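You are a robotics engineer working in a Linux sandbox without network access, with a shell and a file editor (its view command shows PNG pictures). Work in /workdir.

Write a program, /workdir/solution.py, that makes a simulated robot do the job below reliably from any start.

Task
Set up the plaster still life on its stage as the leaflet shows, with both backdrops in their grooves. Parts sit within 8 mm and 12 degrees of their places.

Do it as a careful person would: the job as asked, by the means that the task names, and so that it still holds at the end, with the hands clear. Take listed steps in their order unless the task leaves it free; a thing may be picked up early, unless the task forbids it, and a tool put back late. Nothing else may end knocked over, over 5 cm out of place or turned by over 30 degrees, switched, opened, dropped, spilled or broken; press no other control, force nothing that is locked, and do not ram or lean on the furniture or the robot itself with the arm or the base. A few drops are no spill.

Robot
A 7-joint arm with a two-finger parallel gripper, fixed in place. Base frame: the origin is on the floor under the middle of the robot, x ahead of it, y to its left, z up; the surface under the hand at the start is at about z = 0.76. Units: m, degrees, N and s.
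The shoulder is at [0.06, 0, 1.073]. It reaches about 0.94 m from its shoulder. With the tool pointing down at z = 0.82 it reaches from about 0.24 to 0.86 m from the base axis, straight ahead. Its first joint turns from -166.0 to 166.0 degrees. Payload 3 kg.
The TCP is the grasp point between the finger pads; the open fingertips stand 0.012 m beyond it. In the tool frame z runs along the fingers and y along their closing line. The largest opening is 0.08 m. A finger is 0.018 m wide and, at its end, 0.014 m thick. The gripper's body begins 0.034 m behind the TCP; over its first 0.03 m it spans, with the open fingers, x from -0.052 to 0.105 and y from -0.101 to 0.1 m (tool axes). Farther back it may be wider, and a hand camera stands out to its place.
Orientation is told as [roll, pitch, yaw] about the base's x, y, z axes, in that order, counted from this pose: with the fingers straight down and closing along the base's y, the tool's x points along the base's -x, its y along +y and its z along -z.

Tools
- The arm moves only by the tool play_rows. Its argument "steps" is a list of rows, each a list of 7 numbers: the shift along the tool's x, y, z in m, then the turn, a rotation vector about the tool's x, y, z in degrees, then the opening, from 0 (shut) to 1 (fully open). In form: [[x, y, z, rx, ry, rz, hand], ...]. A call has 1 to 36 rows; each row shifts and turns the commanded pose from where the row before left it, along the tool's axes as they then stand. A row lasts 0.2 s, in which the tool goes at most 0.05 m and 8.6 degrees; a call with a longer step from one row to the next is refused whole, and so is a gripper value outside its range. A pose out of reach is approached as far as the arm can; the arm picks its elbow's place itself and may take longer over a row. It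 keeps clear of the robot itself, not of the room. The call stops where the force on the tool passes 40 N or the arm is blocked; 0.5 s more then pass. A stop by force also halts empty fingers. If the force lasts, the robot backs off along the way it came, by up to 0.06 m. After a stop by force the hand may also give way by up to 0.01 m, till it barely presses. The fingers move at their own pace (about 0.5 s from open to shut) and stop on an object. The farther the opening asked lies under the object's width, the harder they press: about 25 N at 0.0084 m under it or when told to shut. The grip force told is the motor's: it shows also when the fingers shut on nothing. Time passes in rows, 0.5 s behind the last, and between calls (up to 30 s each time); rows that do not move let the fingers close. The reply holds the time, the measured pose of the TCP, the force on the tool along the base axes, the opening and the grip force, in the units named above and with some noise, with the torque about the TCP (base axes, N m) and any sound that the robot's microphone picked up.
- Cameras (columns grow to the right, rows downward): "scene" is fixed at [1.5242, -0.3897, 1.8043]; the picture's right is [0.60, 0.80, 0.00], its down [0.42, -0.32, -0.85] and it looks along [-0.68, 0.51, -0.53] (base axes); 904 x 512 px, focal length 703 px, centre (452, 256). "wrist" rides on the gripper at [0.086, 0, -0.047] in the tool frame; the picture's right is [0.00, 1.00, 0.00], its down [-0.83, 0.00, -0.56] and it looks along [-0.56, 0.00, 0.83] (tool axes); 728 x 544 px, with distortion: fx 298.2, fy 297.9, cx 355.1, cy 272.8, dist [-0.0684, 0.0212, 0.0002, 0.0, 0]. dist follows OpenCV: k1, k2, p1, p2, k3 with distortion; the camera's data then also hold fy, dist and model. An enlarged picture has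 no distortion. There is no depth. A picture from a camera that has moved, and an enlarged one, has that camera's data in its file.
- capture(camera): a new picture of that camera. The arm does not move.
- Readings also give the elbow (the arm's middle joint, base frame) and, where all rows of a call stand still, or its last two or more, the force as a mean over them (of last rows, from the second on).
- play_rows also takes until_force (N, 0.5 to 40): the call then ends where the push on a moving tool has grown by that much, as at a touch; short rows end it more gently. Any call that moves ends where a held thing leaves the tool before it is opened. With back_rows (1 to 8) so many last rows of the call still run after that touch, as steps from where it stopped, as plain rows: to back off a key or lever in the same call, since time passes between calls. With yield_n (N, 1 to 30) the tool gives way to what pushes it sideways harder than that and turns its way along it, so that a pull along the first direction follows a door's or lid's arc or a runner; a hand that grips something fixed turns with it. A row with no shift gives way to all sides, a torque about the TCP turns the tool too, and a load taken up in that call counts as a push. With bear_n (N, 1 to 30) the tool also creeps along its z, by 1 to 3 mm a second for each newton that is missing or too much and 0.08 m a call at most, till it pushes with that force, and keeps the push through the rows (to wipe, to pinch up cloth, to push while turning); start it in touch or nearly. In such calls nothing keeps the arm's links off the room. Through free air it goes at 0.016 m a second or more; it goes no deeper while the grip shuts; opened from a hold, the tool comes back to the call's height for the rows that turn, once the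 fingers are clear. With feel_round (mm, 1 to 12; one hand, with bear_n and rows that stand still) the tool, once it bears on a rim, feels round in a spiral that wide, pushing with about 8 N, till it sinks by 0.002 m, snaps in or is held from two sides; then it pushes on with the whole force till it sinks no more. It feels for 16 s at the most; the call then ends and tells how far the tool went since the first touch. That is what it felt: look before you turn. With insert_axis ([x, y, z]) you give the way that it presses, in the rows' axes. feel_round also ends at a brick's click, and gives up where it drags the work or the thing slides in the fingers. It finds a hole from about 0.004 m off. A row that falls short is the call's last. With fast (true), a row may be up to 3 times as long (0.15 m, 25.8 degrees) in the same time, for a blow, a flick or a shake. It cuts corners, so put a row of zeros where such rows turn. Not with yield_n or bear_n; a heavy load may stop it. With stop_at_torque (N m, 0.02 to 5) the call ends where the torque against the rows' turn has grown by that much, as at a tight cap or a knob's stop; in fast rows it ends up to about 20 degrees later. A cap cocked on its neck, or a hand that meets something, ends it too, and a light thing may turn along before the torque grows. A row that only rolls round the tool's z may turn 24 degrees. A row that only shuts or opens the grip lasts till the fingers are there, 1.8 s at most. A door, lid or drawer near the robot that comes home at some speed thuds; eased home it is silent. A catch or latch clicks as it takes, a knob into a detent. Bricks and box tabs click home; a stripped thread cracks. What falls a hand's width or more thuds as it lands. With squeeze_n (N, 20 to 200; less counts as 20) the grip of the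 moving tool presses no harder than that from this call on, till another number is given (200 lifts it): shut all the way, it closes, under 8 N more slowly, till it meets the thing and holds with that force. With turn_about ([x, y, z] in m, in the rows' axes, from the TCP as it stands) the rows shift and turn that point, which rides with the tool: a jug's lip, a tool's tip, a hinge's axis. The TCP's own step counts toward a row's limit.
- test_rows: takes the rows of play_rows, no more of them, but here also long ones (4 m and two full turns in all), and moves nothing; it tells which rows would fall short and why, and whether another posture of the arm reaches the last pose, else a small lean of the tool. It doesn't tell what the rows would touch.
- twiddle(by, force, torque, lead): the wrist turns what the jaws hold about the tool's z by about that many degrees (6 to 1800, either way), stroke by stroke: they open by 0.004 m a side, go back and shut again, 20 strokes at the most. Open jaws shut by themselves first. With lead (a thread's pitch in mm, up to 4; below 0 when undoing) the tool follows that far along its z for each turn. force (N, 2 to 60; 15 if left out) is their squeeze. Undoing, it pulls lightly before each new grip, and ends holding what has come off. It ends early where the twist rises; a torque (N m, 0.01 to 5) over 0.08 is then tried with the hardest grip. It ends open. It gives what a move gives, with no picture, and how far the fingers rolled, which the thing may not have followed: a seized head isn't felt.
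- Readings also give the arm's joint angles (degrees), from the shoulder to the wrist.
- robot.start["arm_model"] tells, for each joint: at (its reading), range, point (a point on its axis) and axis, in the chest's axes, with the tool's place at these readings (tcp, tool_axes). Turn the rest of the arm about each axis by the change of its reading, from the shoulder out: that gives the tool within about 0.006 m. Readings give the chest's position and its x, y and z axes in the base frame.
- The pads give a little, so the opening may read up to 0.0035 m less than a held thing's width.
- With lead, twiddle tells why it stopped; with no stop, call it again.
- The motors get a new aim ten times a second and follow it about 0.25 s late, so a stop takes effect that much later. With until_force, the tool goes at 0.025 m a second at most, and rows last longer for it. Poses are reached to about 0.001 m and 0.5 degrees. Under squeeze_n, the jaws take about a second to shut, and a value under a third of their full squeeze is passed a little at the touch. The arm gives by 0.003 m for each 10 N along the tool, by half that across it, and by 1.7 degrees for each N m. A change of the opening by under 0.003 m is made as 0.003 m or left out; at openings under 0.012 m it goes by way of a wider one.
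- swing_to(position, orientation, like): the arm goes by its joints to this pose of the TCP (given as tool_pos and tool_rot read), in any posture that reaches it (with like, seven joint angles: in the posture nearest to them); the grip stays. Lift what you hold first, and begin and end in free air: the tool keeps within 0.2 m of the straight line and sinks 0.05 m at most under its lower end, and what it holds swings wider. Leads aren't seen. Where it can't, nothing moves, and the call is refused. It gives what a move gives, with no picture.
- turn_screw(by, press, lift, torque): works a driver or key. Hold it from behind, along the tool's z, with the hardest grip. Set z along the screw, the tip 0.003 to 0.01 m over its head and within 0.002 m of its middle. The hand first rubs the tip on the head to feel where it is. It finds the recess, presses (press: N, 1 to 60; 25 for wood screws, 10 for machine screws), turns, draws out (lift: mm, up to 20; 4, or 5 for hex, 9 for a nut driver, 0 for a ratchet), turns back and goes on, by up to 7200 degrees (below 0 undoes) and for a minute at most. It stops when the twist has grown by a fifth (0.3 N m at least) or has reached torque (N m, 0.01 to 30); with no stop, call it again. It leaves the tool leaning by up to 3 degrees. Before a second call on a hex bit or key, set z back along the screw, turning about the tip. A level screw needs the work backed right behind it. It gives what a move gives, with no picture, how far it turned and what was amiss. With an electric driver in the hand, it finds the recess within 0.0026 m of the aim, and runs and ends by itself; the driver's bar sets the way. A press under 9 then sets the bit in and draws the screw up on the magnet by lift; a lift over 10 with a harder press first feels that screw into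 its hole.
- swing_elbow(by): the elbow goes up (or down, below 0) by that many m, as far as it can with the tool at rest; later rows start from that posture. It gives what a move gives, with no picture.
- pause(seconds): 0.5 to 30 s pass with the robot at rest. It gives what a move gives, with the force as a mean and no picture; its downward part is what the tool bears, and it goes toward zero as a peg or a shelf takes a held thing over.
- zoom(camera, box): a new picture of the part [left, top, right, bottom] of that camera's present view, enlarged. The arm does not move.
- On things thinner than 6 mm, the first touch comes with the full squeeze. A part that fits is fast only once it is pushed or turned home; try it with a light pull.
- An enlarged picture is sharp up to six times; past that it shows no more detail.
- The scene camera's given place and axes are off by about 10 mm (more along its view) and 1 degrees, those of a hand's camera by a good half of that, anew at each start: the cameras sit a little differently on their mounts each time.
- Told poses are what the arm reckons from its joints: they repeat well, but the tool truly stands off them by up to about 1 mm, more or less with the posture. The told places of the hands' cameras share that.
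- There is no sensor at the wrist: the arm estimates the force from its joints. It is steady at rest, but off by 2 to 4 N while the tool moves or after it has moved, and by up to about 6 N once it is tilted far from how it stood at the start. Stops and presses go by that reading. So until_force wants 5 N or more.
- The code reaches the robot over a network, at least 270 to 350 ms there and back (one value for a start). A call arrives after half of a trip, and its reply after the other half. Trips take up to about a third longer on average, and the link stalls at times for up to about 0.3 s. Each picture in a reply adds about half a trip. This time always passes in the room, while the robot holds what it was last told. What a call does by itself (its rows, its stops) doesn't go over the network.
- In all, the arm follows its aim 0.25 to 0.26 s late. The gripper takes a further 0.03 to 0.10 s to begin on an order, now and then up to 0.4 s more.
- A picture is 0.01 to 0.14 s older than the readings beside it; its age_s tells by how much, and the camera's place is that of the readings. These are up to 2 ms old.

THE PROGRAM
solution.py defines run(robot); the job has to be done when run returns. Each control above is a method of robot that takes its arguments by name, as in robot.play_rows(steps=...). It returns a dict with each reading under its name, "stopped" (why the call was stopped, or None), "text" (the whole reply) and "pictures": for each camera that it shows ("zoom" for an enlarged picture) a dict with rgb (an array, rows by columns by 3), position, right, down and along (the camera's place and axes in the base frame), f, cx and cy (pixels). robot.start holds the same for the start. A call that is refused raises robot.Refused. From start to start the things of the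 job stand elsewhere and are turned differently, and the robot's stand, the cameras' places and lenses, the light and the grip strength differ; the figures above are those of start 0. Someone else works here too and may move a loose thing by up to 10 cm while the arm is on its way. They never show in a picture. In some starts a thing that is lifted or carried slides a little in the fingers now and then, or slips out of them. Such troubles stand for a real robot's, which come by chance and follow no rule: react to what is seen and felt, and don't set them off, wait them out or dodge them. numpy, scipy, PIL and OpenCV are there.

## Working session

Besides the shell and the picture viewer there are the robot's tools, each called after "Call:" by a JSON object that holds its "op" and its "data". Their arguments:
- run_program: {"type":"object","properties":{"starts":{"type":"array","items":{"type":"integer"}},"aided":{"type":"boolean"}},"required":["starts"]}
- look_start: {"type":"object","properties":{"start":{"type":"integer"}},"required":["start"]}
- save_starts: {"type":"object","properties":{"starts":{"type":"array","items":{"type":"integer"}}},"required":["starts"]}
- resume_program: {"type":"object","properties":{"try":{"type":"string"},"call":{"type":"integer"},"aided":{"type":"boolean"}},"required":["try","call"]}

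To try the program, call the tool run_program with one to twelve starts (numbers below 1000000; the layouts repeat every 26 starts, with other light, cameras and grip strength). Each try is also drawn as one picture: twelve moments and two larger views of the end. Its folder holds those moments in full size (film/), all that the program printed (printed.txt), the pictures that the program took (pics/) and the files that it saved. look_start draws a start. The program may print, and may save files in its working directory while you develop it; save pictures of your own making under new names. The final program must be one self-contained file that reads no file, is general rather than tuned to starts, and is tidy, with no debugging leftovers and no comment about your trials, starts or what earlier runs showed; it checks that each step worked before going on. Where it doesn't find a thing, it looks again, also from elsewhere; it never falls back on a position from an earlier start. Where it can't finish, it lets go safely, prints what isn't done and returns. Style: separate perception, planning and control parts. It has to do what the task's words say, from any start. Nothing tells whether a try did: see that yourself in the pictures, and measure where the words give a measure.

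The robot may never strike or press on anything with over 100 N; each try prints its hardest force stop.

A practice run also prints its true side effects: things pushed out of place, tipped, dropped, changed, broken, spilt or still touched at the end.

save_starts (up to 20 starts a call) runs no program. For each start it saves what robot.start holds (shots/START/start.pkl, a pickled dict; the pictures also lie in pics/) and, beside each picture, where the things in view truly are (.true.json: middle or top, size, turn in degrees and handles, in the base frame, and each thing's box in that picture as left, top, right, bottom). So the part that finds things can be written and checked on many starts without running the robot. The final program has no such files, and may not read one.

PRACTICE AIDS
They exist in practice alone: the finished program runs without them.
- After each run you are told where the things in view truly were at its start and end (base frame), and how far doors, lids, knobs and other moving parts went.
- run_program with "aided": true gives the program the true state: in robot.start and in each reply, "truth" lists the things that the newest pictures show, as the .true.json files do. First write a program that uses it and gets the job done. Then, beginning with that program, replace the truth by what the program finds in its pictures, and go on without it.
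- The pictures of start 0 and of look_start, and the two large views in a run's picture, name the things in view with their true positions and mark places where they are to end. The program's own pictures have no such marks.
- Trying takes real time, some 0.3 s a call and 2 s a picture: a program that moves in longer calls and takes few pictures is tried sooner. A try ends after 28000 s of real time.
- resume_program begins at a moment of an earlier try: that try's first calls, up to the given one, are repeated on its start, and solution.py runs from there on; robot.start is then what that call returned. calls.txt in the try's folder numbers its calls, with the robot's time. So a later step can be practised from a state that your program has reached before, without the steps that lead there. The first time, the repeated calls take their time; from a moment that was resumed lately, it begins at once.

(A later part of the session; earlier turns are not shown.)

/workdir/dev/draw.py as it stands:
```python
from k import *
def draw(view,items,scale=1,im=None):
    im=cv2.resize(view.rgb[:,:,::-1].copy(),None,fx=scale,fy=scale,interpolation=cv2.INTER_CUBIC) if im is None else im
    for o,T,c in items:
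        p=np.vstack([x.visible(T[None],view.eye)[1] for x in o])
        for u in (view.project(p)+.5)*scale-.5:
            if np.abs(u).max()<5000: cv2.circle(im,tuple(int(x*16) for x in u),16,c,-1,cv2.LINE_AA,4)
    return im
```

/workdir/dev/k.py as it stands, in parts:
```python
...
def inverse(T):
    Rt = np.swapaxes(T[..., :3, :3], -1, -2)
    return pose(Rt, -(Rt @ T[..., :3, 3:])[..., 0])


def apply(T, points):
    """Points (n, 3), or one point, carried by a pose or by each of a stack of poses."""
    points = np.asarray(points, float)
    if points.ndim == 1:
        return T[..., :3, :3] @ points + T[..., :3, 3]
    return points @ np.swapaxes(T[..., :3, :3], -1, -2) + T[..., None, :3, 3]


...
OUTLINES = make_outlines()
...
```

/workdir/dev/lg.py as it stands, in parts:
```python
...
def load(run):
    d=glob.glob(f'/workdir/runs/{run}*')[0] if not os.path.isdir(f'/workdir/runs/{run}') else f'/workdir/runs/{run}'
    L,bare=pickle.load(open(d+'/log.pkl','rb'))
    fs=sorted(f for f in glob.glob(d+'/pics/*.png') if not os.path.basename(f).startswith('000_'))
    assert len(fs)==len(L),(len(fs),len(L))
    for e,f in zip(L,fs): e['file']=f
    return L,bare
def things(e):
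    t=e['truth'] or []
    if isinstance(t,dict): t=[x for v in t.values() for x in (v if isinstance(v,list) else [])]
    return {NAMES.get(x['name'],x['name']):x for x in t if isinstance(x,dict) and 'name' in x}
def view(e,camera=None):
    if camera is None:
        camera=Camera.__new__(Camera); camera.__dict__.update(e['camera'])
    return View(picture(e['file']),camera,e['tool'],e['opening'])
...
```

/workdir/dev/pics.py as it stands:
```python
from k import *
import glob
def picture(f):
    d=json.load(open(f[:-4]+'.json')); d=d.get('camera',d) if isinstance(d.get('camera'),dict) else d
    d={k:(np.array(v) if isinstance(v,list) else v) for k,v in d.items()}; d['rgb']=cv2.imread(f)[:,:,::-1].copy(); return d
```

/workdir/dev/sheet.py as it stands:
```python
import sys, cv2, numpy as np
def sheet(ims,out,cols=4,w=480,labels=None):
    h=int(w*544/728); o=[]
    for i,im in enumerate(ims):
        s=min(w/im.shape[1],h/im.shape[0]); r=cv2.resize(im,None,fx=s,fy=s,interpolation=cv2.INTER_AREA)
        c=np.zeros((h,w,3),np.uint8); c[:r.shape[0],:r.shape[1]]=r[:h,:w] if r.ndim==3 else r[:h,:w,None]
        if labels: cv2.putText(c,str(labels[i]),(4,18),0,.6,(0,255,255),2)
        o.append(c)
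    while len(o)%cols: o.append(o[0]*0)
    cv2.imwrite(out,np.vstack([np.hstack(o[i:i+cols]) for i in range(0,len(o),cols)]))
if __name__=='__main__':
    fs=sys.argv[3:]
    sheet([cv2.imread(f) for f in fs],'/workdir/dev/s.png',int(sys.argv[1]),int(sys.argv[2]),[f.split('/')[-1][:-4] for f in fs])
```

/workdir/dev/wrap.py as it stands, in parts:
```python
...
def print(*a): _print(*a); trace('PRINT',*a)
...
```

Call:
{"op": "run_program", "data": {"starts": [0,1,2,3,5,6,7,11,13,15,18,21], "aided": true}}

```text
start 0: the program ran to its end; ended at 715 s after 246 calls; force stops 0; side effects: none; picture: runs/013_start0/film.png
truly, at the start (base frame, m): still-life stage middle [0.625, 0.501, 0.769], turned -75.0 degrees; wide backdrop middle [0.122, 0.567, 0.834], turned 6.0 degrees; narrow backdrop middle [0.248, 0.542, 0.834], turned 6.0 degrees; plaster cube middle [0.175, 0.434, 0.8], turned -19.0 degrees; plaster tube middle [0.017, 0.511, 0.81], turned 66.0 degrees; plaster cone middle [-0.044, 0.396, 0.771], turned 87.0 degrees; plaster ball middle [0.267, 0.448, 0.798], turned 104.0 degrees; plaster prism middle [0.139, 0.511, 0.802], turned -5.0 degrees; cast board middle [0.175, 0.496, 0.768], turned 6.0 degrees
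truly, at the end (base frame, m): still-life stage middle [0.625, 0.501, 0.769], turned -75.0 degrees; wide backdrop middle [0.696, 0.511, 0.836], turned -75.0 degrees; narrow backdrop middle [0.596, 0.606, 0.836], turned -165.0 degrees; plaster cube middle [0.633, 0.552, 0.802], turned 135.0 degrees; plaster tube middle [0.669, 0.448, 0.812], turned -142.0 degrees; plaster cone middle [-0.044, 0.396, 0.771], turned 87.0 degrees; plaster ball middle [0.267, 0.448, 0.798], turned 104.0 degrees; plaster prism middle [0.139, 0.511, 0.802], turned -5.0 degrees; cast board middle [0.175, 0.496, 0.768], turned 6.0 degrees; sharpener crank middle [-0.087, 0.75, 0.811], turned to 0.0 degrees (shut 0.0, open 360.0); shavings tray middle [0.001, 0.75, 0.783], turned 0.0 degrees
truly, parts that move: eraser case lid turns from 0 (shut) to 120 (open) degrees: -0 at the start, -0 to -0 on the way, -0 at the end; plain ear cup turns from 0 (shut) to 95 (open) degrees: 0 at the start, 0 to 0 on the way, 0 at the end; sharpener crank turns from 0 (shut) to 360 (open) degrees: 0 at the start, 0 to 0 on the way, 0 at the end; keyed ear cup turns from 0 (shut) to 95 (open) degrees: 0 at the start, 0 to 0 on the way, 0 at the end
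Setback: there is no free route.
Setback: there is no free route.
Setback: there is no free route.
Setback: there is no way to move the cone.
Setback: there is no way to move the cone.
Setback: there is no way to move the cone.
Gave up: there is no way to move the cone.
Not done: cone, ball, prism.

start 1: the program ran to its end; ended at 729 s after 260 calls; force stops 0; side effects: none; picture: runs/013_start1/film.png
truly, at the start (base frame, m): still-life stage middle [0.523, 0.591, 0.769], turned -146.0 degrees; wide backdrop middle [0.144, 0.664, 0.834], turned -3.0 degrees; narrow backdrop middle [0.265, 0.62, 0.834], turned -3.0 degrees; plaster cube middle [0.135, 0.464, 0.791], turned 93.0 degrees; plaster tube middle [-0.047, 0.582, 0.78], turned 92.0 degrees; plaster cone middle [-0.053, 0.525, 0.771], turned 28.0 degrees; plaster ball middle [0.251, 0.525, 0.798], turned -122.0 degrees; plaster prism middle [0.105, 0.545, 0.802], turned 128.0 degrees
truly, at the end (base frame, m): still-life stage middle [0.523, 0.546, 0.769], turned -148.0 degrees; wide backdrop middle [0.554, 0.482, 0.836], turned 32.0 degrees; narrow backdrop middle [0.613, 0.602, 0.836], turned -58.0 degrees; plaster cube middle [0.574, 0.553, 0.802], turned 152.0 degrees; plaster tube middle [0.488, 0.485, 0.812], turned -102.0 degrees; plaster cone middle [-0.053, 0.525, 0.771], turned 28.0 degrees; plaster ball middle [0.251, 0.525, 0.798], turned -123.0 degrees; plaster prism middle [0.105, 0.545, 0.802], turned 128.0 degrees; sharpener crank middle [-0.087, 0.85, 0.811], turned to 0.0 degrees (shut 0.0, open 360.0); cast board middle [0.185, 0.585, 0.768], turned -3.0 degrees; shavings tray middle [0.001, 0.85, 0.783], turned 0.0 degrees
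truly, parts that move: sharpener crank turns from 0 (shut) to 360 (open) degrees: 0 at the start, 0 to 0 on the way, 0 at the end; eraser case lid turns from 0 (shut) to 120 (open) degrees: -0 at the start, -0 to -0 on the way, -0 at the end; plain ear cup turns from 0 (shut) to 95 (open) degrees: 0 at the start, 0 to 0 on the way, 0 at the end; keyed ear cup turns from 0 (shut) to 95 (open) degrees: 0 at the start, 0 to 0 on the way, 0 at the end
Setback: there is no way to move the cone.
Setback: there is no way to move the cone.
Setback: there is no way to move the cone.
Setback: there is no way to move the cone.
Setback: there is no way to move the cone.
Setback: there is no way to move the cone.
Gave up: there is no way to move the cone.
Not done: cone, ball, prism.

start 2: the program ran to its end; ended at 710 s after 258 calls; force stops 0; side effects: none; picture: runs/013_start2/film.png
truly, at the start (base frame, m): still-life stage middle [0.44, 0.637, 0.769], turned -89.0 degrees; wide backdrop middle [-0.057, 0.733, 0.834], turned -4.0 degrees; narrow backdrop middle [0.063, 0.688, 0.834], turned -4.0 degrees; plaster cube middle [-0.013, 0.533, 0.792], turned -103.0 degrees; plaster tube middle [0.128, 0.736, 0.81], turned 69.0 degrees; plaster cone middle [-0.049, 0.67, 0.816], turned 169.0 degrees; plaster ball middle [0.1, 0.599, 0.795], turned -4.0 degrees; plaster prism middle [-0.156, 0.67, 0.802], turned 96.0 degrees; cast board middle [-0.017, 0.654, 0.768], turned -4.0 degrees
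truly, at the end (base frame, m): still-life stage middle [0.44, 0.637, 0.769], turned -89.0 degrees; wide backdrop middle [0.517, 0.631, 0.836], turned -89.0 degrees; narrow backdrop middle [0.438, 0.747, 0.836], turned -179.0 degrees; plaster cube middle [0.461, 0.686, 0.802], turned 31.0 degrees; plaster tube middle [0.471, 0.576, 0.812], turned 131.0 degrees; plaster cone middle [-0.049, 0.67, 0.816], turned 169.0 degrees; plaster ball middle [0.1, 0.599, 0.795], turned -4.0 degrees; plaster prism middle [-0.156, 0.67, 0.802], turned 96.0 degrees; cast board middle [-0.017, 0.654, 0.768], turned -4.0 degrees; still-life leaflet middle [0.118, 0.89, 0.893], turned 0.0 degrees
truly, parts that move: plain ear cup turns from 0 (shut) to 95 (open) degrees: 0 at the start, 0 to 0 on the way, 0 at the end; sharpener crank turns from 0 (shut) to 360 (open) degrees: 0 at the start, 0 to 0 on the way, 0 at the end; keyed ear cup turns from 0 (shut) to 95 (open) degrees: 0 at the start, 0 to 0 on the way, 0 at the end; eraser case lid turns from 0 (shut) to 120 (open) degrees: -0 at the start, -0 to -0 on the way, -0 at the end
Setback: the fingers did not close on the cone as expected.
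Setback: the fingers did not close on the cone as expected.
Setback: the fingers did not close on the cone as expected.
Setback: the fingers did not close on the cone as expected.
Setback: the fingers did not close on the cone as expected.
Setback: the fingers did not close on the cone as expected.
Gave up: the fingers did not close on the cone as expected.
Not done: cone, ball, prism.

start 3: the program ran to its end; ended at 742 s after 271 calls; force stops 0; side effects: none; picture: runs/013_start3/film.png
truly, at the start (base frame, m): still-life stage middle [0.517, 0.643, 0.769], turned 11.0 degrees; wide backdrop middle [0.123, 0.704, 0.834], turned -5.0 degrees; narrow backdrop middle [0.242, 0.656, 0.834], turned -5.0 degrees; plaster cube middle [0.117, 0.575, 0.8], turned -5.0 degrees; plaster tube middle [-0.044, 0.664, 0.78], turned -95.0 degrees; plaster cone middle [0.032, 0.55, 0.816], turned -129.0 degrees; plaster ball middle [0.384, 0.583, 0.782], turned -154.0 degrees; plaster prism middle [0.187, 0.543, 0.802], turned -125.0 degrees
truly, at the end (base frame, m): still-life stage middle [0.517, 0.642, 0.769], turned 9.0 degrees; wide backdrop middle [0.512, 0.719, 0.836], turned 9.0 degrees; narrow backdrop middle [0.409, 0.625, 0.836], turned 99.0 degrees; plaster cube middle [0.466, 0.656, 0.802], turned 39.0 degrees; plaster tube middle [0.574, 0.681, 0.812], turned -176.0 degrees; plaster cone middle [0.468, 0.658, 0.866], turned 77.0 degrees; plaster ball middle [0.384, 0.582, 0.782], turned -154.0 degrees; plaster prism middle [0.187, 0.543, 0.802], turned -125.0 degrees; cast board middle [0.161, 0.624, 0.768], turned -5.0 degrees; still-life leaflet middle [0.268, 0.89, 0.893], turned 0.0 degrees
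truly, parts that move: sharpener crank turns from 0 (shut) to 360 (open) degrees: 0 at the start, 0 to 0 on the way, 0 at the end; eraser case lid turns from 0 (shut) to 120 (open) degrees: -0 at the start, -0 to -0 on the way, -0 at the end; plain ear cup turns from 0 (shut) to 95 (open) degrees: 0 at the start, 0 to 0 on the way, 0 at the end; keyed ear cup turns from 0 (shut) to 95 (open) degrees: 0 at the start, 0 to 0 on the way, 0 at the end; headphones power key slides from 0 (shut) to 1 (open) mm: -0 at the start, -0 to -0 on the way, -0 at the end
Setback: the arm was stopped: stopped in row 23: the held thing left the tool; the commanded pose is now the measured one.
Setback: there is no way to move the ball.
Setback: there is no way to move the ball.
Setback: there is no way to move the ball.
Setback: there is no way to move the ball.
Setback: there is no way to move the ball.
Gave up: there is no way to move the ball.
Not done: ball, prism.

start 5: the program ran to its end; ended at 840 s after 308 calls; force stops 0; side effects: none; picture: runs/013_start5/film.png
truly, at the start (base frame, m): still-life stage middle [0.577, 0.605, 0.769], turned 175.0 degrees; wide backdrop middle [0.175, 0.681, 0.834], turned 0.0 degrees; narrow backdrop middle [0.298, 0.643, 0.834], turned 0.0 degrees; plaster cube middle [0.18, 0.553, 0.8], turned 0.0 degrees; plaster tube middle [0.072, 0.627, 0.81], turned 86.0 degrees; plaster cone middle [0.087, 0.553, 0.816], turned -33.0 degrees; plaster ball middle [0.325, 0.545, 0.798], turned -92.0 degrees; plaster prism middle [0.25, 0.532, 0.802], turned -119.0 degrees; cast board middle [0.22, 0.605, 0.768], turned 0.0 degrees
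truly, at the end (base frame, m): still-life stage middle [0.559, 0.574, 0.769], turned 173.0 degrees; wide backdrop middle [0.541, 0.499, 0.836], turned -7.0 degrees; narrow backdrop middle [0.666, 0.56, 0.836], turned -98.0 degrees; plaster cube middle [0.603, 0.546, 0.802], turned -158.0 degrees; plaster tube middle [0.494, 0.554, 0.812], turned 112.0 degrees; plaster cone middle [0.604, 0.54, 0.866], turned 66.0 degrees; plaster ball middle [0.494, 0.554, 0.864], turned -11.0 degrees; plaster prism middle [0.552, 0.621, 0.804], turned 173.0 degrees
truly, parts that move: eraser case lid turns from 0 (shut) to 120 (open) degrees: -0 at the start, -0 to -0 on the way, -0 at the end; plain ear cup turns from 0 (shut) to 95 (open) degrees: 0 at the start, 0 to 0 on the way, 0 at the end; keyed ear cup turns from 0 (shut) to 95 (open) degrees: 0 at the start, 0 to 0 on the way, 0 at the end
The still life is set up.

start 6: the program ran to its end; ended at 1084 s after 369 calls; force stops 0; side effects: none; picture: runs/013_start6/film.png
truly, at the start (base frame, m): still-life stage middle [0.636, 0.064, 0.769], turned -129.0 degrees; wide backdrop middle [0.446, 0.404, 0.834], turned -46.0 degrees; narrow backdrop middle [0.505, 0.29, 0.834], turned -46.0 degrees; plaster cube middle [0.4, 0.328, 0.8], turned -128.0 degrees; plaster tube middle [0.349, 0.412, 0.81], turned -46.0 degrees; plaster cone middle [0.287, 0.379, 0.816], turned 71.0 degrees; plaster ball middle [0.45, 0.256, 0.798], turned 123.0 degrees; plaster prism middle [0.334, 0.191, 0.781], turned 135.0 degrees
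truly, at the end (base frame, m): still-life stage middle [0.636, 0.064, 0.769], turned -129.0 degrees; wide backdrop middle [0.688, 0.011, 0.836], turned -130.0 degrees; narrow backdrop middle [0.705, 0.149, 0.836], turned -39.0 degrees; plaster cube middle [0.684, 0.089, 0.802], turned 81.0 degrees; plaster tube middle [0.619, -0.002, 0.812], turned 76.0 degrees; plaster cone middle [0.287, 0.379, 0.816], turned 71.0 degrees; cast board middle [0.423, 0.319, 0.768], turned -46.0 degrees
truly, parts that move: sharpener crank turns from 0 (shut) to 360 (open) degrees: 0 at the start, 0 to 0 on the way, 0 at the end; plain ear cup turns from 0 (shut) to 95 (open) degrees: 0 at the start, 0 to 0 on the way, 0 at the end; keyed ear cup turns from 0 (shut) to 95 (open) degrees: 0 at the start, 0 to 0 on the way, 0 at the end; eraser case lid turns from 0 (shut) to 120 (open) degrees: -0 at the start, -0 to -0 on the way, -0 at the end; headphones power key slides from 0 (shut) to 1 (open) mm: -0 at the start, -0 to -0 on the way, -0 at the end
Setback: the cube is not where it was.
Setback: the tube could not be made out.
Setback: the tube could not be made out.
Setback: the tube could not be made out.
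Setback: the tube could not be made out.
Setback: the tube could not be made out.
Gave up: the tube could not be made out.
Not done: tube, cone, ball, prism.

start 7: the program ran to its end; ended at 907 s after 343 calls; force stops 0; side effects: none; picture: runs/013_start7/film.png
truly, at the start (base frame, m): still-life stage middle [0.54, 0.624, 0.769], turned 9.0 degrees; wide backdrop middle [0.124, 0.689, 0.834], turned -4.0 degrees; narrow backdrop middle [0.244, 0.642, 0.834], turned -4.0 degrees; plaster cube middle [0.059, 0.631, 0.8], turned 113.0 degrees; plaster tube middle [0.312, 0.724, 0.796], turned 68.0 degrees; plaster cone middle [0.008, 0.494, 0.806], turned 100.0 degrees; plaster ball middle [0.274, 0.54, 0.798], turned -91.0 degrees; plaster prism middle [0.193, 0.528, 0.802], turned 60.0 degrees; cast board middle [0.163, 0.609, 0.768], turned -4.0 degrees
truly, at the end (base frame, m): still-life stage middle [0.54, 0.624, 0.769], turned 9.0 degrees; wide backdrop middle [0.535, 0.701, 0.836], turned 9.0 degrees; narrow backdrop middle [0.435, 0.609, 0.836], turned -81.0 degrees; plaster cube middle [0.49, 0.639, 0.802], turned 129.0 degrees; plaster tube middle [0.597, 0.663, 0.812], turned -3.0 degrees; plaster cone middle [0.49, 0.642, 0.866], turned -30.0 degrees; plaster ball middle [0.597, 0.663, 0.864], turned -15.0 degrees; plaster prism middle [0.556, 0.582, 0.804], turned -111.0 degrees; plain ear cup middle [0.801, 0.83, 0.801], turned to 0.0 degrees (shut 0.0, open 95.0)
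truly, parts that move: sharpener crank turns from 0 (shut) to 360 (open) degrees: 0 at the start, 0 to 0 on the way, 0 at the end; eraser case lid turns from 0 (shut) to 120 (open) degrees: -0 at the start, -0 to -0 on the way, -0 at the end; plain ear cup turns from 0 (shut) to 95 (open) degrees: 0 at the start, 0 to 0 on the way, 0 at the end; keyed ear cup turns from 0 (shut) to 95 (open) degrees: 0 at the start, 0 to 0 on the way, 0 at the end; headphones power key slides from 0 (shut) to 1 (open) mm: -0 at the start, -0 to -0 on the way, -0 at the end
Setback: the cube is not where it was.
Setback: the arm was stopped: stopped in row 9: the held thing left the tool; the commanded pose is now the measured one.
Setback: the arm was stopped: stopped in row 6: the held thing left the tool; the commanded pose is now the measured one.
The still life is set up.

start 11: the program ran to its end; ended at 970 s after 361 calls; force stops 0; side effects: sl tube is still touched; picture: runs/013_start11/film.png
truly, at the start (base frame, m): still-life stage middle [0.655, 0.095, 0.769], turned 118.0 degrees; wide backdrop middle [0.429, 0.464, 0.834], turned -45.0 degrees; narrow backdrop middle [0.489, 0.35, 0.834], turned -45.0 degrees; plaster cube middle [0.269, 0.547, 0.784], turned -33.0 degrees; plaster tube middle [0.561, 0.341, 0.81], turned 120.0 degrees; plaster cone middle [0.315, 0.398, 0.816], turned 133.0 degrees; plaster ball middle [0.533, 0.191, 0.782], turned -100.0 degrees; plaster prism middle [0.378, 0.28, 0.802], turned 37.0 degrees; cast board middle [0.407, 0.378, 0.768], turned -45.0 degrees; still-life leaflet middle [0.642, 0.475, 0.893], turned -45.0 degrees
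truly, at the end (base frame, m): still-life stage middle [0.658, 0.094, 0.769], turned 117.0 degrees; wide backdrop middle [0.587, 0.065, 0.836], turned -63.0 degrees; narrow backdrop middle [0.708, -0.004, 0.836], turned -153.0 degrees; plaster cube middle [0.66, 0.04, 0.802], turned 57.0 degrees; plaster tube middle [0.511, 0.046, 1.299], turned 71.0 degrees; plaster cone middle [0.315, 0.398, 0.816], turned 133.0 degrees; plaster ball middle [0.532, 0.193, 0.782], turned -102.0 degrees; plaster prism middle [0.378, 0.28, 0.802], turned 37.0 degrees
truly, parts that move: sharpener crank turns from 0 (shut) to 360 (open) degrees: 0 at the start, 0 to 0 on the way, 0 at the end; plain ear cup turns from 0 (shut) to 95 (open) degrees: 0 at the start, 0 to 0 on the way, 0 at the end; eraser case lid turns from 0 (shut) to 120 (open) degrees: -0 at the start, -0 to -0 on the way, -0 at the end; keyed ear cup turns from 0 (shut) to 95 (open) degrees: 0 at the start, 0 to 0 on the way, 0 at the end
Setback: the cube can't be set down as it is held.
Setback: the tube is not where it was.
Setback: the stage was not found.
Setback: the stage was not found.
Setback: the stage was not found.
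Setback: the stage was not found.
Gave up: the stage was not found.
Not done: tube, cone, ball, prism.

start 13: the program ran to its end; ended at 52 s after 16 calls; force stops 0; side effects: none; picture: runs/013_start13/film.png
truly, at the start (base frame, m): still-life stage middle [0.554, 0.593, 0.769], turned -7.0 degrees; wide backdrop middle [0.175, 0.677, 0.834], turned 1.0 degrees; narrow backdrop middle [0.299, 0.64, 0.834], turned 1.0 degrees; plaster cube middle [0.307, 0.57, 0.8], turned 169.0 degrees; plaster tube middle [0.117, 0.635, 0.81], turned -169.0 degrees; plaster cone middle [0.099, 0.568, 0.816], turned -30.0 degrees; plaster ball middle [0.378, 0.538, 0.798], turned -176.0 degrees; plaster prism middle [0.338, 0.693, 0.802], turned 148.0 degrees
truly, at the end (base frame, m): still-life stage middle [0.554, 0.593, 0.769], turned -7.0 degrees; wide backdrop middle [0.175, 0.677, 0.834], turned 1.0 degrees; narrow backdrop middle [0.299, 0.64, 0.834], turned 1.0 degrees; plaster cube middle [0.307, 0.57, 0.8], turned 169.0 degrees; plaster tube middle [0.117, 0.635, 0.81], turned -169.0 degrees; plaster cone middle [0.099, 0.568, 0.816], turned -30.0 degrees; plaster ball middle [0.378, 0.538, 0.798], turned -176.0 degrees; plaster prism middle [0.338, 0.693, 0.802], turned 148.0 degrees
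Gave up: the stage, the cast board and the leaflet were not all found.
Not done: wide backdrop, narrow backdrop, cube, tube, cone, ball, prism.

start 15: the program ran to its end; ended at 197 s after 65 calls; force stops 1, the hardest at 40 N; side effects: sl side is still touched; picture: runs/013_start15/film.png
truly, at the start (base frame, m): still-life stage middle [0.644, 0.083, 0.769], turned 149.0 degrees; wide backdrop middle [0.393, 0.452, 0.834], turned -42.0 degrees; narrow backdrop middle [0.459, 0.342, 0.834], turned -42.0 degrees; plaster cube middle [0.332, 0.248, 0.794], turned -180.0 degrees; plaster tube middle [0.509, 0.204, 0.781], turned 48.0 degrees; plaster cone middle [0.345, 0.412, 0.816], turned 60.0 degrees; plaster ball middle [0.3, 0.343, 0.798], turned 117.0 degrees; plaster prism middle [0.205, 0.406, 0.802], turned -59.0 degrees; cast board middle [0.376, 0.365, 0.768], turned -42.0 degrees; still-life leaflet middle [0.606, 0.44, 0.893], turned -45.0 degrees; shavings tray middle [0.425, 0.635, 0.783], turned -45.0 degrees; sharpener crank middle [0.363, 0.698, 0.811], turned to 0.0 degrees (shut 0.0, open 360.0)
truly, at the end (base frame, m): still-life stage middle [0.644, 0.083, 0.769], turned 149.0 degrees; wide backdrop middle [0.599, 0.021, 0.836], turned -31.0 degrees; narrow backdrop middle [0.46, 0.341, 0.846], turned 138.0 degrees; plaster cube middle [0.332, 0.248, 0.794], turned -180.0 degrees; plaster tube middle [0.509, 0.204, 0.781], turned 48.0 degrees; plaster cone middle [0.345, 0.412, 0.816], turned 60.0 degrees; plaster ball middle [0.3, 0.343, 0.798], turned 117.0 degrees; plaster prism middle [0.205, 0.406, 0.802], turned -59.0 degrees; cast board middle [0.376, 0.365, 0.768], turned -42.0 degrees;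 still-life leaflet middle [0.606, 0.44, 0.893], turned -45.0 degrees; sharpener crank middle [0.363, 0.698, 0.811], turned to 0.0 degrees (shut 0.0, open 360.0); eraser case lid middle [0.861, 0.338, 0.787], turned to -0.0 degrees (shut 0.0, open 120.0); eraser case middle [0.863, 0.339, 0.773], turned -45.0 degrees
truly, parts that move: sharpener crank turns from 0 (shut) to 360 (open) degrees: 0 at the start, 0 to 0 on the way, 0 at the end; plain ear cup turns from 0 (shut) to 95 (open) degrees: 0 at the start, 0 to 0 on the way, 0 at the end; eraser case lid turns from 0 (shut) to 120 (open) degrees: -0 at the start, -0 to -0 on the way, -0 at the end; keyed ear cup turns from 0 (shut) to 95 (open) degrees: 0 at the start, 0 to 0 on the way, 0 at the end
Setback: the arm was stopped: stopped in row 5: the force on the tool changed by as much as was asked; the commanded pose now lies on the row's line, as far along as the tool got.
Gave up: the arm was stopped: stopped in row 7: the force on the tool passed its limit at 40 N (the readings are from after the stop); the commanded pose is now the measured one.
Not done: narrow backdrop, cube, tube, cone, ball, prism.

start 18: the program ran to its end; ended at 387 s after 116 calls; force stops 0; side effects: sl cube is still touched; picture: runs/013_start18/film.png
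truly, at the start (base frame, m): still-life stage middle [0.48, 0.685, 0.769], turned -167.0 degrees; wide backdrop middle [0.082, 0.764, 0.834], turned 6.0 degrees; narrow backdrop middle [0.208, 0.739, 0.834], turned 6.0 degrees; plaster cube middle [0.141, 0.638, 0.8], turned 105.0 degrees; plaster tube middle [0.035, 0.687, 0.81], turned -1.0 degrees; plaster cone middle [0.021, 0.597, 0.816], turned -84.0 degrees; plaster ball middle [0.29, 0.681, 0.798], turned -173.0 degrees; plaster prism middle [0.101, 0.707, 0.802], turned 24.0 degrees; cast board middle [0.134, 0.693, 0.768], turned 6.0 degrees
truly, at the end (base frame, m): still-life stage middle [0.466, 0.646, 0.769], turned -169.0 degrees; wide backdrop middle [0.472, 0.574, 0.836], turned 11.0 degrees; narrow backdrop middle [0.572, 0.667, 0.836], turned 101.0 degrees; plaster cube middle [0.464, 0.693, 0.885], turned 41.0 degrees; plaster tube middle [0.035, 0.687, 0.81], turned -1.0 degrees; plaster cone middle [0.021, 0.597, 0.816], turned -84.0 degrees; plaster ball middle [0.29, 0.681, 0.798], turned -173.0 degrees; plaster prism middle [0.101, 0.707, 0.802], turned 24.0 degrees; still-life leaflet middle [0.218, 0.94, 0.893], turned 0.0 degrees; cast board middle [0.134, 0.693, 0.768], turned 6.0 degrees; eraser case lid middle [0.47, 1.047, 0.787], turned to -0.0 degrees (shut 0.0, open 120.0); folding headphones middle [0.738, 0.968, 0.784], turned 0.0 degrees; eraser case middle [0.47, 1.05, 0.773], turned 0.0 degrees; plain ear cup middle [0.751, 0.93, 0.801], turned to 0.0 degrees (shut 0.0, open 95.0); keyed ear cup middle [0.729, 1.022, 0.8], turned to 0.0 degrees (shut 0.0, open 95.0)
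truly, parts that move: sharpener crank turns from 0 (shut) to 360 (open) degrees: 0 at the start, 0 to 0 on the way, 0 at the end; eraser case lid turns from 0 (shut) to 120 (open) degrees: -0 at the start, -0 to -0 on the way, -0 at the end; plain ear cup turns from 0 (shut) to 95 (open) degrees: 0 at the start, 0 to 0 on the way, 0 at the end; keyed ear cup turns from 0 (shut) to 95 (open) degrees: 0 at the start, 0 to 0 on the way, 0 at the end
Setback: the cube can't be set down as it is held.
Gave up: the cube can't be set down as it is held.
Not done: cube, tube, cone, ball, prism.

start 21: the program ran to its end; ended at 626 s after 244 calls; force stops 0; side effects: none; picture: runs/013_start21/film.png
truly, at the start (base frame, m): still-life stage middle [0.556, 0.54, 0.769], turned -92.0 degrees; wide backdrop middle [0.144, 0.639, 0.834], turned -2.0 degrees; narrow backdrop middle [0.266, 0.597, 0.834], turned -2.0 degrees; plaster cube middle [-0.006, 0.479, 0.791], turned 104.0 degrees; plaster tube middle [0.213, 0.481, 0.81], turned -128.0 degrees; plaster cone middle [0.135, 0.583, 0.816], turned -107.0 degrees; plaster ball middle [0.304, 0.644, 0.798], turned -55.0 degrees; plaster prism middle [0.335, 0.435, 0.793], turned -90.0 degrees; cast board middle [0.187, 0.561, 0.768], turned -2.0 degrees
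truly, at the end (base frame, m): still-life stage middle [0.557, 0.539, 0.769], turned -92.0 degrees; wide backdrop middle [0.628, 0.529, 0.836], turned 88.0 degrees; narrow backdrop middle [0.562, 0.649, 0.836], turned 178.0 degrees; plaster cube middle [0.581, 0.586, 0.802], turned -62.0 degrees; plaster tube middle [0.583, 0.475, 0.812], turned 13.0 degrees; plaster cone middle [0.597, 0.582, 0.866], turned 12.0 degrees; plaster ball middle [0.304, 0.644, 0.798], turned -55.0 degrees; plaster prism middle [0.335, 0.435, 0.793], turned -90.0 degrees; still-life leaflet middle [0.268, 0.79, 0.893], turned 0.0 degrees; eraser case lid middle [0.52, 0.897, 0.787], turned to -0.0 degrees (shut 0.0, open 120.0); eraser case middle [0.52, 0.9, 0.773], turned 0.0 degrees; cast board middle [0.187, 0.561, 0.768], turned -2.0 degrees; white block eraser middle [0.43, 1.025, 0.77], turned 6.0 degrees; wooden tool tray middle [0.47, 1.05, 0.769], turned 0.0 degrees; thin blending stump middle [0.47, 1.062, 0.768], turned 0.0 degrees; ruler middle [0.3, 1.07, 0.761], turned 88.0 degrees
truly, parts that move: sharpener crank turns from 0 (shut) to 360 (open) degrees: 0 at the start, 0 to 0 on the way, 0 at the end; plain ear cup turns from 0 (shut) to 95 (open) degrees: 0 at the start, 0 to 0 on the way, 0 at the end; keyed ear cup turns from 0 (shut) to 95 (open) degrees: 0 at the start, 0 to 0 on the way, 0 at the end; eraser case lid turns from 0 (shut) to 120 (open) degrees: -0 at the start, -0 to -0 on the way, -0 at the end
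Setback: there is no way to move the cone.
Setback: there is no way to move the cone.
Setback: there is no way to move the cone.
Setback: there is no way to move the cone.
Setback: there is no way to move the cone.
Setback: there is no way to move the cone.
Gave up: there is no way to move the cone.
Not done: cone, ball, prism.
```

```bash
cd /workdir/runs; for d in 013_*; do echo "$d: $(grep -E ' (down|felt) ' $d/trace.txt | grep -v 'set down' | awk '{printf "%s%s ", ($3=="down"?"D":"F"), $4}')"; done; grep -h real 013_*/trace.txt | awk '{print $2,$4,$6}' | tr '\n' ';'; echo; sed -n '/STEP narrow/,$p' 013_start15/trace.txt | cut -c1-150; cat 013_start13/trace.txt
```

```text
013_start0: D[0.974,1.115,0.567] D[4.,0.2,-11.3] F[1.6,0.7,-5.6] D[3.7,0.4,-9.1] F[-0.4,2.6,0.1] D[3.5,0.1,-11.7] F[1.9,1.8,0.6] D[-0.68,0.012,-0.284] D[0.548,0.484,-0.732] 
013_start1: D[-0.5,-0.3,-7.9] F[0.179,-0.131,1.4] D[-6.4,0.6,-9.6] F[-1.6,-0.3,0.5] 
013_start11: D[-0.6,0.2,-9.6] F[2.2,1.4,0.2] D[-0.002,0.459,-0.2] 
013_start13: 
013_start15: D[0.854,0.022,-0.049] 
013_start18: D[0.1,0.5,-9.5] F[4.3,-1.3,0.4] D[0.024,-0.438,-0.434] 
013_start2: D[0.396,0.269,0.133] D[-4.5,0.5,-8.9] F[0.441,0.519,-0.37] 
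013_start21: D[0.1,-0.4,-9.9] F[1.329,-0.367,-1.] D[2.6,-0.7,-10.4] F[-0.513,1.081,-0.08] 
013_start3: D[4.1,0.1,-9.] F[-0.,-2.5,-0.3] D[-0.4,-0.2,-10.5] F[0.2,1.6,0.8] 
013_start5: D[0.391,-0.048,-0.] D[0.536,-0.492,0.124] 
013_start6: D[-0.4,-0.4,-9.7] F[0.606,0.266,-0.107] D[0.208,1.452,0.1] 
013_start7: D[-0.442,-0.264,-0.374] D[-0.169,0.18,0.1] 
714s 1.22e+03 205;729s 1.22e+03 213;970s 1.58e+03 219;52s 129 23;197s 409 52.6;386s 759 148;710s 1.09e+03 190;625s 1.01e+03 134;741s 1.23e+03 183;840s 1.4e+03 211;1084s 1.59e+03 295;906s 1.45e+03 209;
  46  149s STEP narrow backdrop
  50  160s narrow backdrop 0.463 0.452 [-0.62,-0.675,0.]
  50  160s plan 5.2e-15 [0.,0.,0.052] 0
  57  174s grip narrow backdrop 0.0037 0.004 [2.,1.9,-0.8]
  58  178s carry 5.2e-15 0 96.9
  60  183s stage 0.709 [0.067,-0.515] 0.0858
  60  183s carry 8.39e-14 0 96.8
  62  186s stage 0.775 [0.113,0.405] -0.162
  62  186s carry 6.51e-16 0 96.9
  63  189s PRINT Setback: the arm was stopped: stopped in row 5: the force on the tool changed by as much a
  63  189s carry 2.6e-15 0 133
  64  194s carry 2.6e-15 0 133
  65  197s STOP stopped in row 7: the force on the tool passed its limit at 40 N (the readings are from af
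  65  197s PRINT Gave up: the arm was stopped: stopped in row 7: the force on the tool passed its limit at 
  65  197s PRINT Not done: narrow backdrop, cube, tube, cone, ball, prism.
  65  197s real 409 cpu 52.6
  16   52s PRINT Gave up: the stage, the cast board and the leaflet were not all found.
  16   52s PRINT Not done: wide backdrop, narrow backdrop, cube, tube, cone, ball, prism.
  16   52s real 129 cpu 23
```

```bash
cd /workdir/dev; cat > slides.py <<'E'
from lg import *
import sys
for d in sorted(glob.glob(f'/workdir/runs/{sys.argv[1]}*')):
    L,b=load(os.path.basename(d)); out=[];last=None
    for e in L:
        if e['held']:
            n=e['held'][0]; t=things(e).get(n)
            if t:
                p=apply(inverse(e['tool']),np.array(t['centre']))*1000; q=e['held'][1][:3,3]*1000
                if n!=last: out.append('\n  %s %d'%(n[:6],e['call'])); p0=q
                s=' t%s/%d b%s'%(np.round(p-p0).astype(int).tolist(),t['tilt'],np.round(q-p0).astype(int).tolist())
                s=s.replace(', ',',')
                if s!=out[-1]: out.append(s)
                last=n
        else: last=None
    print(os.path.basename(d),''.join(l+'\n' for l in ''.join(out).split('\n') if any(abs(int(x))>1 for g in __import__('re').findall(r'\[(.*?)\]',l) for x in g.split(','))),end='\n')
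E
python3 slides.py 01[23] | cut -c1-220
```

```text
012_start10   narrow 61 t[0,0,0]/0 b[0,0,0] t[-5,-1,0]/6 b[0,0,0]

012_start14 
012_start22   tube 161 t[1,0,-1]/1 b[0,0,0] t[0,-1,-1]/1 b[0,0,0] t[1,-1,-1]/1 b[5,1,-3]
  cone 217 t[-1,0,2]/1 b[0,0,0] t[-1,0,2]/1 b[1,0,-1] t[-1,0,2]/4 b[3,0,0] t[-1,0,2]/12 b[4,2,3]
  cone 248 t[0,0,3]/2 b[0,0,0]

013_start0   cube 152 t[0,0,0]/1 b[0,0,0] t[0,0,-1]/1 b[0,0,0] t[-1,0,0]/3 b[0,0,-1] t[0,0,0]/14 b[1,0,-1] t[-1,-1,0]/14 b[-8,2,12]

013_start1   tube 189 t[2,1,-1]/1 b[0,0,0] t[1,1,0]/5 b[0,1,1]
  tube 212 t[2,0,-1]/1 b[0,0,0] t[1,0,-1]/1 b[0,0,0] t[1,-1,-1]/3 b[-2,1,0]

013_start11   narrow 61 t[1,-2,-1]/0 b[0,0,0] t[1,-1,0]/0 b[0,0,0]
  cube 86 t[1,0,0]/90 b[0,0,0] t[1,-1,1]/120 b[-7,0,17] t[1,-1,0]/120 b[-7,0,17] t[1,-1,-1]/62 b[-7,0,3] t[0,1,0]/120 b[-7,0,13] t[1,1,-1]/42 b[-7,0,8]
  tube 226 t[1,-1,-1]/0 b[0,0,0] t[1,0,0]/22 b[0,0,0] t[2,0,0]/27 b[0,0,0] t[0,-1,0]/3 b[0,0,0] t[0,-1,-1]/8 b[0,0,0] t[0,-1,-1]/20 b[0,0,0] t[0,-1,0]/0 b[0,0,0] t[0,-1,0]/0 b[-1,0,0]
  tube 261 t[1,-1,0]/0 b[0,0,0] t[1,-1,0]/0 b[1,0,0] t[2,0,1]/5 b[1,0,0] t[0,-1,0]/5 b[1,0,0] t[1,-1,-1]/1 b[1,0,0] t[1,-1,0]/17 b[1,0,0] t[0,-1,0]/17 b[1,0,0] t[1,-1,0]/2 b[1,0,0] t[0,-1,0]/7 b[1,0,0] t[0,-1,0]/8 b[1,0,
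  tube 306 t[0,-1,-1]/1 b[0,0,0] t[0,-1,0]/1 b[0,0,0] t[1,-1,0]/0 b[0,0,0] t[1,-1,0]/17 b[0,0,0] t[0,-1,-1]/17 b[0,0,0] t[0,0,-1]/2 b[0,0,0] t[0,-1,-1]/8 b[0,0,0] t[1,0,-1]/21 b[0,0,0] t[1,-1,-1]/1 b[0,0,0] t[0,-2,-1]/0 

013_start13 
013_start15   narrow 60 t[0,-1,29]/0 b[0,0,0] t[1,0,27]/0 b[0,0,0]

013_start18 
013_start2   cube 87 t[1,0,0]/1 b[0,0,0] t[0,-1,0]/2 b[2,-1,-3] t[1,-1,0]/2 b[-1,0,1]

013_start21   cube 87 t[1,0,-1]/0 b[0,0,0] t[1,0,0]/0 b[0,0,0] t[1,0,0]/12 b[-1,0,5] t[0,0,-1]/0 b[0,0,-1] t[1,0,-1]/9 b[-1,0,3]
  tube 153 t[2,2,-1]/0 b[0,0,0] t[1,1,-1]/1 b[2,0,-3]
  cone 182 t[-1,-1,2]/1 b[0,0,0] t[-1,0,2]/7 b[5,0,-2] t[0,1,2]/8 b[-2,0,0] t[0,1,1]/8 b[-2,0,0] t[-1,0,2]/10 b[-10,-1,1]

013_start3   tube 150 t[0,-1,1]/0 b[0,0,0] t[-1,-1,0]/0 b[0,0,0] t[0,-1,0]/0 b[-2,-1,1]
  cone 179 t[-1,0,5]/1 b[0,0,0] t[-1,0,4]/1 b[0,0,0] t[-1,1,5]/5 b[4,-1,2] t[-1,0,5]/11 b[7,-1,3] t[-1,1,5]/18 b[2,-5,15]
  cone 214 t[-1,-1,3]/1 b[0,0,0] t[-1,-1,3]/5 b[-2,0,1] t[-1,0,3]/5 b[-2,0,1]

013_start5   cube 126 t[0,0,-1]/0 b[0,0,0] t[0,0,-2]/0 b[0,0,0] t[1,0,-1]/1 b[0,0,0]
  tube 166 t[1,1,-2]/0 b[0,0,0] t[1,0,-1]/0 b[4,0,-2] t[1,0,-1]/14 b[4,0,-2] t[1,0,-1]/28 b[4,0,-2] t[1,0,-2]/0 b[1,0,-1] t[1,0,-1]/14 b[1,0,-1] t[1,0,-1]/28 b[1,0,-1] t[1,0,-1]/0 b[0,0,-1] t[1,0,-1]/14 b[0,0,-1] t[2,0,-
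  cone 231 t[-1,0,2]/0 b[0,0,0] t[0,0,2]/8 b[2,1,4] t[-1,0,2]/9 b[1,-2,7]

013_start6   wide b 37 t[-2,1,0]/0 b[0,0,0] t[-1,1,0]/0 b[0,0,0]
  cube 99 t[0,0,-1]/1 b[0,0,0] t[0,-1,-1]/1 b[-3,1,3]
  tube 137 t[0,0,-1]/0 b[0,0,0] t[1,0,-1]/1 b[1,0,-2]

013_start7   cube 122 t[2,0,0]/0 b[0,0,0] t[2,0,-1]/1 b[1,0,0]
  tube 239 t[-1,0,0]/0 b[0,0,0] t[-1,0,-1]/0 b[0,0,0] t[-1,0,0]/1 b[-1,0,-2]
  cone 267 t[0,0,7]/0 b[0,0,0] t[-1,-1,6]/0 b[0,0,0] t[0,1,7]/6 b[5,0,3] t[0,0,7]/5 b[5,0,3]
  ball 295 t[-8,0,-2]/49 b[0,0,0] t[-7,1,-2]/37 b[-9,0,-1] t[-8,0,-1]/19 b[-8,-2,6]
  prism 323 t[0,0,0]/0 b[0,0,0] t[0,0,-1]/1 b[-1,0,1] t[0,0,0]/13 b[-2,0,10] t[0,1,0]/3 b[-1,0,10]
```

```bash
cd /workdir/runs; sed -n '/STEP cube/,$p' 013_start6/trace.txt | cut -c1-110 | head -64; echo ======; sed -n '/STEP tube/,$p' 013_start11/trace.txt | cut -c1-110 | head -36
```

```text
  70  209s STEP cube
  75  220s check cube 0.59 [0.93,0.552,-0.085] 1.4
  75  220s plan True 0.821 [0.003,0.,0.008] 19.8 137
  78  230s check cube 0 [6.1,1.4,0.] 1.51
  78  230s PRINT Setback: the cube is not where it was.
  79  233s STEP cube
  84  242s check cube 0.00108 [-11.4,-2.7,2.1] 3.37
  84  242s found cube 0.715 [0.341,0.343,0.799]
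  84  242s found tube 0.697 [0.35,0.412,0.81]
  88  255s check cube 0.501 [0.376,-0.415,-0.456] 0.433
  88  255s plan True 1.62 [0.005,0.,0.013] 19.8 143
  91  264s check cube 0.715 [0.063,-0.151,0.] 0.161
  96  274s grip cube 0.0479 0.048 [1.5,-0.5,0.9]
  97  278s carry 0.358 19.7 133
  99  286s stage 0.758 [0.327,-0.408] -0.0118
 100  286s held cube 0.603 [-2.5,1.,3.4] 1.13
 100  286s carry 1.09 18.5 133
 102  290s stage 0.792 [-0.079,0.049] -0.0122
 103  290s held cube 0.63 [-1.034,0.861,1.067] 0.31
 103  290s carry 1.75 18.2 132
 105  295s set down [0.394,0.399,-0.916] [-0.5,-0.8,0.3]
 108  300s check cube 0.783 [2.8,2.1,0.] 0.184
 108  300s placed cube (0.00346,0.184)
 114  318s stage 0.741 [0.047,-0.386] 0.205
 115  318s check cube 0.258 [1.,2.1,0.] 0.224
 115  318s pushed [-2.2,-17.4,0.]
 120  330s stage 0.792 [-0.065,0.201] -0.0611
 121  330s check cube 0.273 [0.7,1.5,0.] 0.441
 121  330s pushed [-1.6,0.4,0.]
 121  330s STEP tube
 126  345s check tube 0.645 [-0.036,-1.063,-0.268] 0.227
 126  345s plan True 0.866 [0.,0.,0.027] 0.175 137
 129  360s check tube 0.327 [0.136,0.643,0.] 0.333
 134  370s grip tube 0.0418 0.042 [0.2,-0.1,0.4]
 135  373s carry 0.423 0.274 126
 137  379s stage 0.513 [1.061,-0.361] -0.0892
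 138  379s held tube 0.434 [1.5,0.4,-1.6] 0.734
 138  379s carry 1.19 0.961 126
 140  383s stage 0.559 [-0.21,0.013] 0.00637
 141  383s held tube 0.0299 [11.6,2.1,13.8] 15.7
 141  383s carry 1.19 0.961 126
 143  389s set down [-0.367,-0.034,0.599] [-0.8,0.6,1.3]
 146  394s check tube 0 [0.373,-0.34,0.] 5.92e-06
 150  403s check tube 0.372 [-0.116,0.487,-0.667] 0.22
 150  403s found tube 0.375 [0.619,-0.002,0.811]
 158  423s found tube 0.502 [0.485,0.216,0.857]
 162  435s check tube 0.0315 [-10.7,3.5,4.1] 5.83
 162  435s found tube 0.275 [0.609,0.272,0.85]
 170  454s found tube 0.513 [0.31,0.376,0.827]
 174  466s check tube 0.00745 [-9.2,6.3,0.4] 6.13
 174  466s found tube 0.359 [0.211,0.282,0.81]
 174  466s PRINT Setback: the tube could not be made out.
 175  471s STEP tube
 184  491s found tube 0.135 [0.465,0.474,0.771]
 192  513s found tube 0.175 [0.757,0.238,0.821]
 200  535s found tube 0.258 [0.416,-0.039,0.854]
 208  557s found tube 0.308 [0.442,0.103,0.831]
 216  578s found tube 0.149 [0.517,0.545,0.793]
 220  608s found tube 0.437 [0.753,0.225,0.792]
 224  623s check tube 0.256 [-9.2,4.1,-3.6] 9.99
 224  623s found tube 0.535 [0.871,0.252,0.849]
 228  636s check tube 0.046 [-0.6,9.2,-2.7] 4.1
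 228  636s found tube 0.457 [0.723,0.194,0.855]
 232  649s check tube 0.0453 [-11.1,7.5,1.4] 3.14
======
 147  410s STEP tube
 156  429s found tube 0.449 [0.139,0.149,0.856]
 160  443s check tube 0.0045 [-3.9,-8.4,1.3] 10.4
 160  443s found tube 0.216 [0.068,0.06,0.818]
 168  460s found tube 0.156 [-0.081,0.197,0.85]
 176  480s found tube 0.506 [0.11,0.093,0.798]
 180  494s check tube 8.92e-06 [-6.8,-6.6,1.3] 3
 180  494s found tube 0.259 [0.131,-0.011,0.86]
 188  510s found tube 0.393 [-0.116,0.106,0.854]
 196  531s found tube 0.143 [0.703,0.306,0.773]
 204  556s found tube 0.701 [0.561,0.343,0.81]
 208  567s check tube 0.565 [0.271,-1.119,-0.059] 0.696
 208  567s plan True 0.907 [0.,0.,0.027] 0.236 115
 211  580s check tube 0.206 [-0.028,0.096,0.] 0.763
 211  580s PRINT Setback: the tube is not where it was.
 212  584s STEP tube
 217  596s check tube 0.677 [0.287,0.272,-0.073] 0.768
 217  596s plan True 0.906 [0.,0.,0.027] 0.332 115
 220  609s check tube 0.418 [-0.177,-0.427,0.] 0.401
 223  616s grip tube 0.0415 0.042 [-3.4,1.5,-0.4]
 224  619s carry 0.313 0.124 125
 226  623s stage 0.327 [0.688,1.101] -0.734
 230  633s stage search 0.27 [0.29,0.717]
 236  652s stage search 0.227 [-3.2,-1.3]
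 236  652s PRINT Setback: the stage was not found.
 236  652s carry 7.24e-05 0.34 115
 238  660s held tube 0.494 [-0.502,-0.227,-0.343] 0.376
 238  660s carry 0.156 0.0476 115
 240  663s held tube 0.483 [0.105,0.088,-0.068] 0.113
 240  663s carry 0.0898 0.153 115
 242  668s set down [-0.075,0.09,0.208] [-0.6,1.5,1.1]
 245  673s check tube 0.349 [-0.389,-0.324,0.] 0.326
 245  673s placed tube (0.000506,0.00189)
 245  673s STEP tube
 250  685s check tube 0.675 [0.235,0.008,-0.119] 1.52
 250  685s plan True 0.884 [0.,0.,0.027] 0.42 115
```

```bash
cd /workdir/dev; cat > show.py <<'E'
from lg import *
from draw import draw
from sheet import sheet
import sys
def show(specs,cols=4,w=400,overlay=False):
    ims=[];labs=[]
    for run,calls in specs:
        L,b=load(run)
        for c in calls:
            e=[x for x in L if x['call']==c][0]; v=view(e)
            items=[(OUTLINES[n],T,(0,0,255)) for n,T in e['poses'].items()] if overlay else []
            ims.append(draw(v,items)); labs.append('%s:%d'%(run.split('start')[1],c))
    sheet(ims,'/workdir/dev/s.png',cols,w,labs)
if __name__=='__main__':
    specs=[(a.split(':')[0].replace('_','_start'),[int(c) for c in a.split(':')[1].split(',')]) for a in sys.argv[1:] if ':' in a]
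    opts=[a for a in sys.argv[1:] if ':' not in a]
    show(specs,int(opts[0]) if opts else 4,int(opts[1]) if len(opts)>1 else 400,'o' in opts)
E
python3 show.py 013_6:115,129,141,146,148,150 013_11:211,226,228,230 013_13:2,4 4 400
```

```text
(no output)
```

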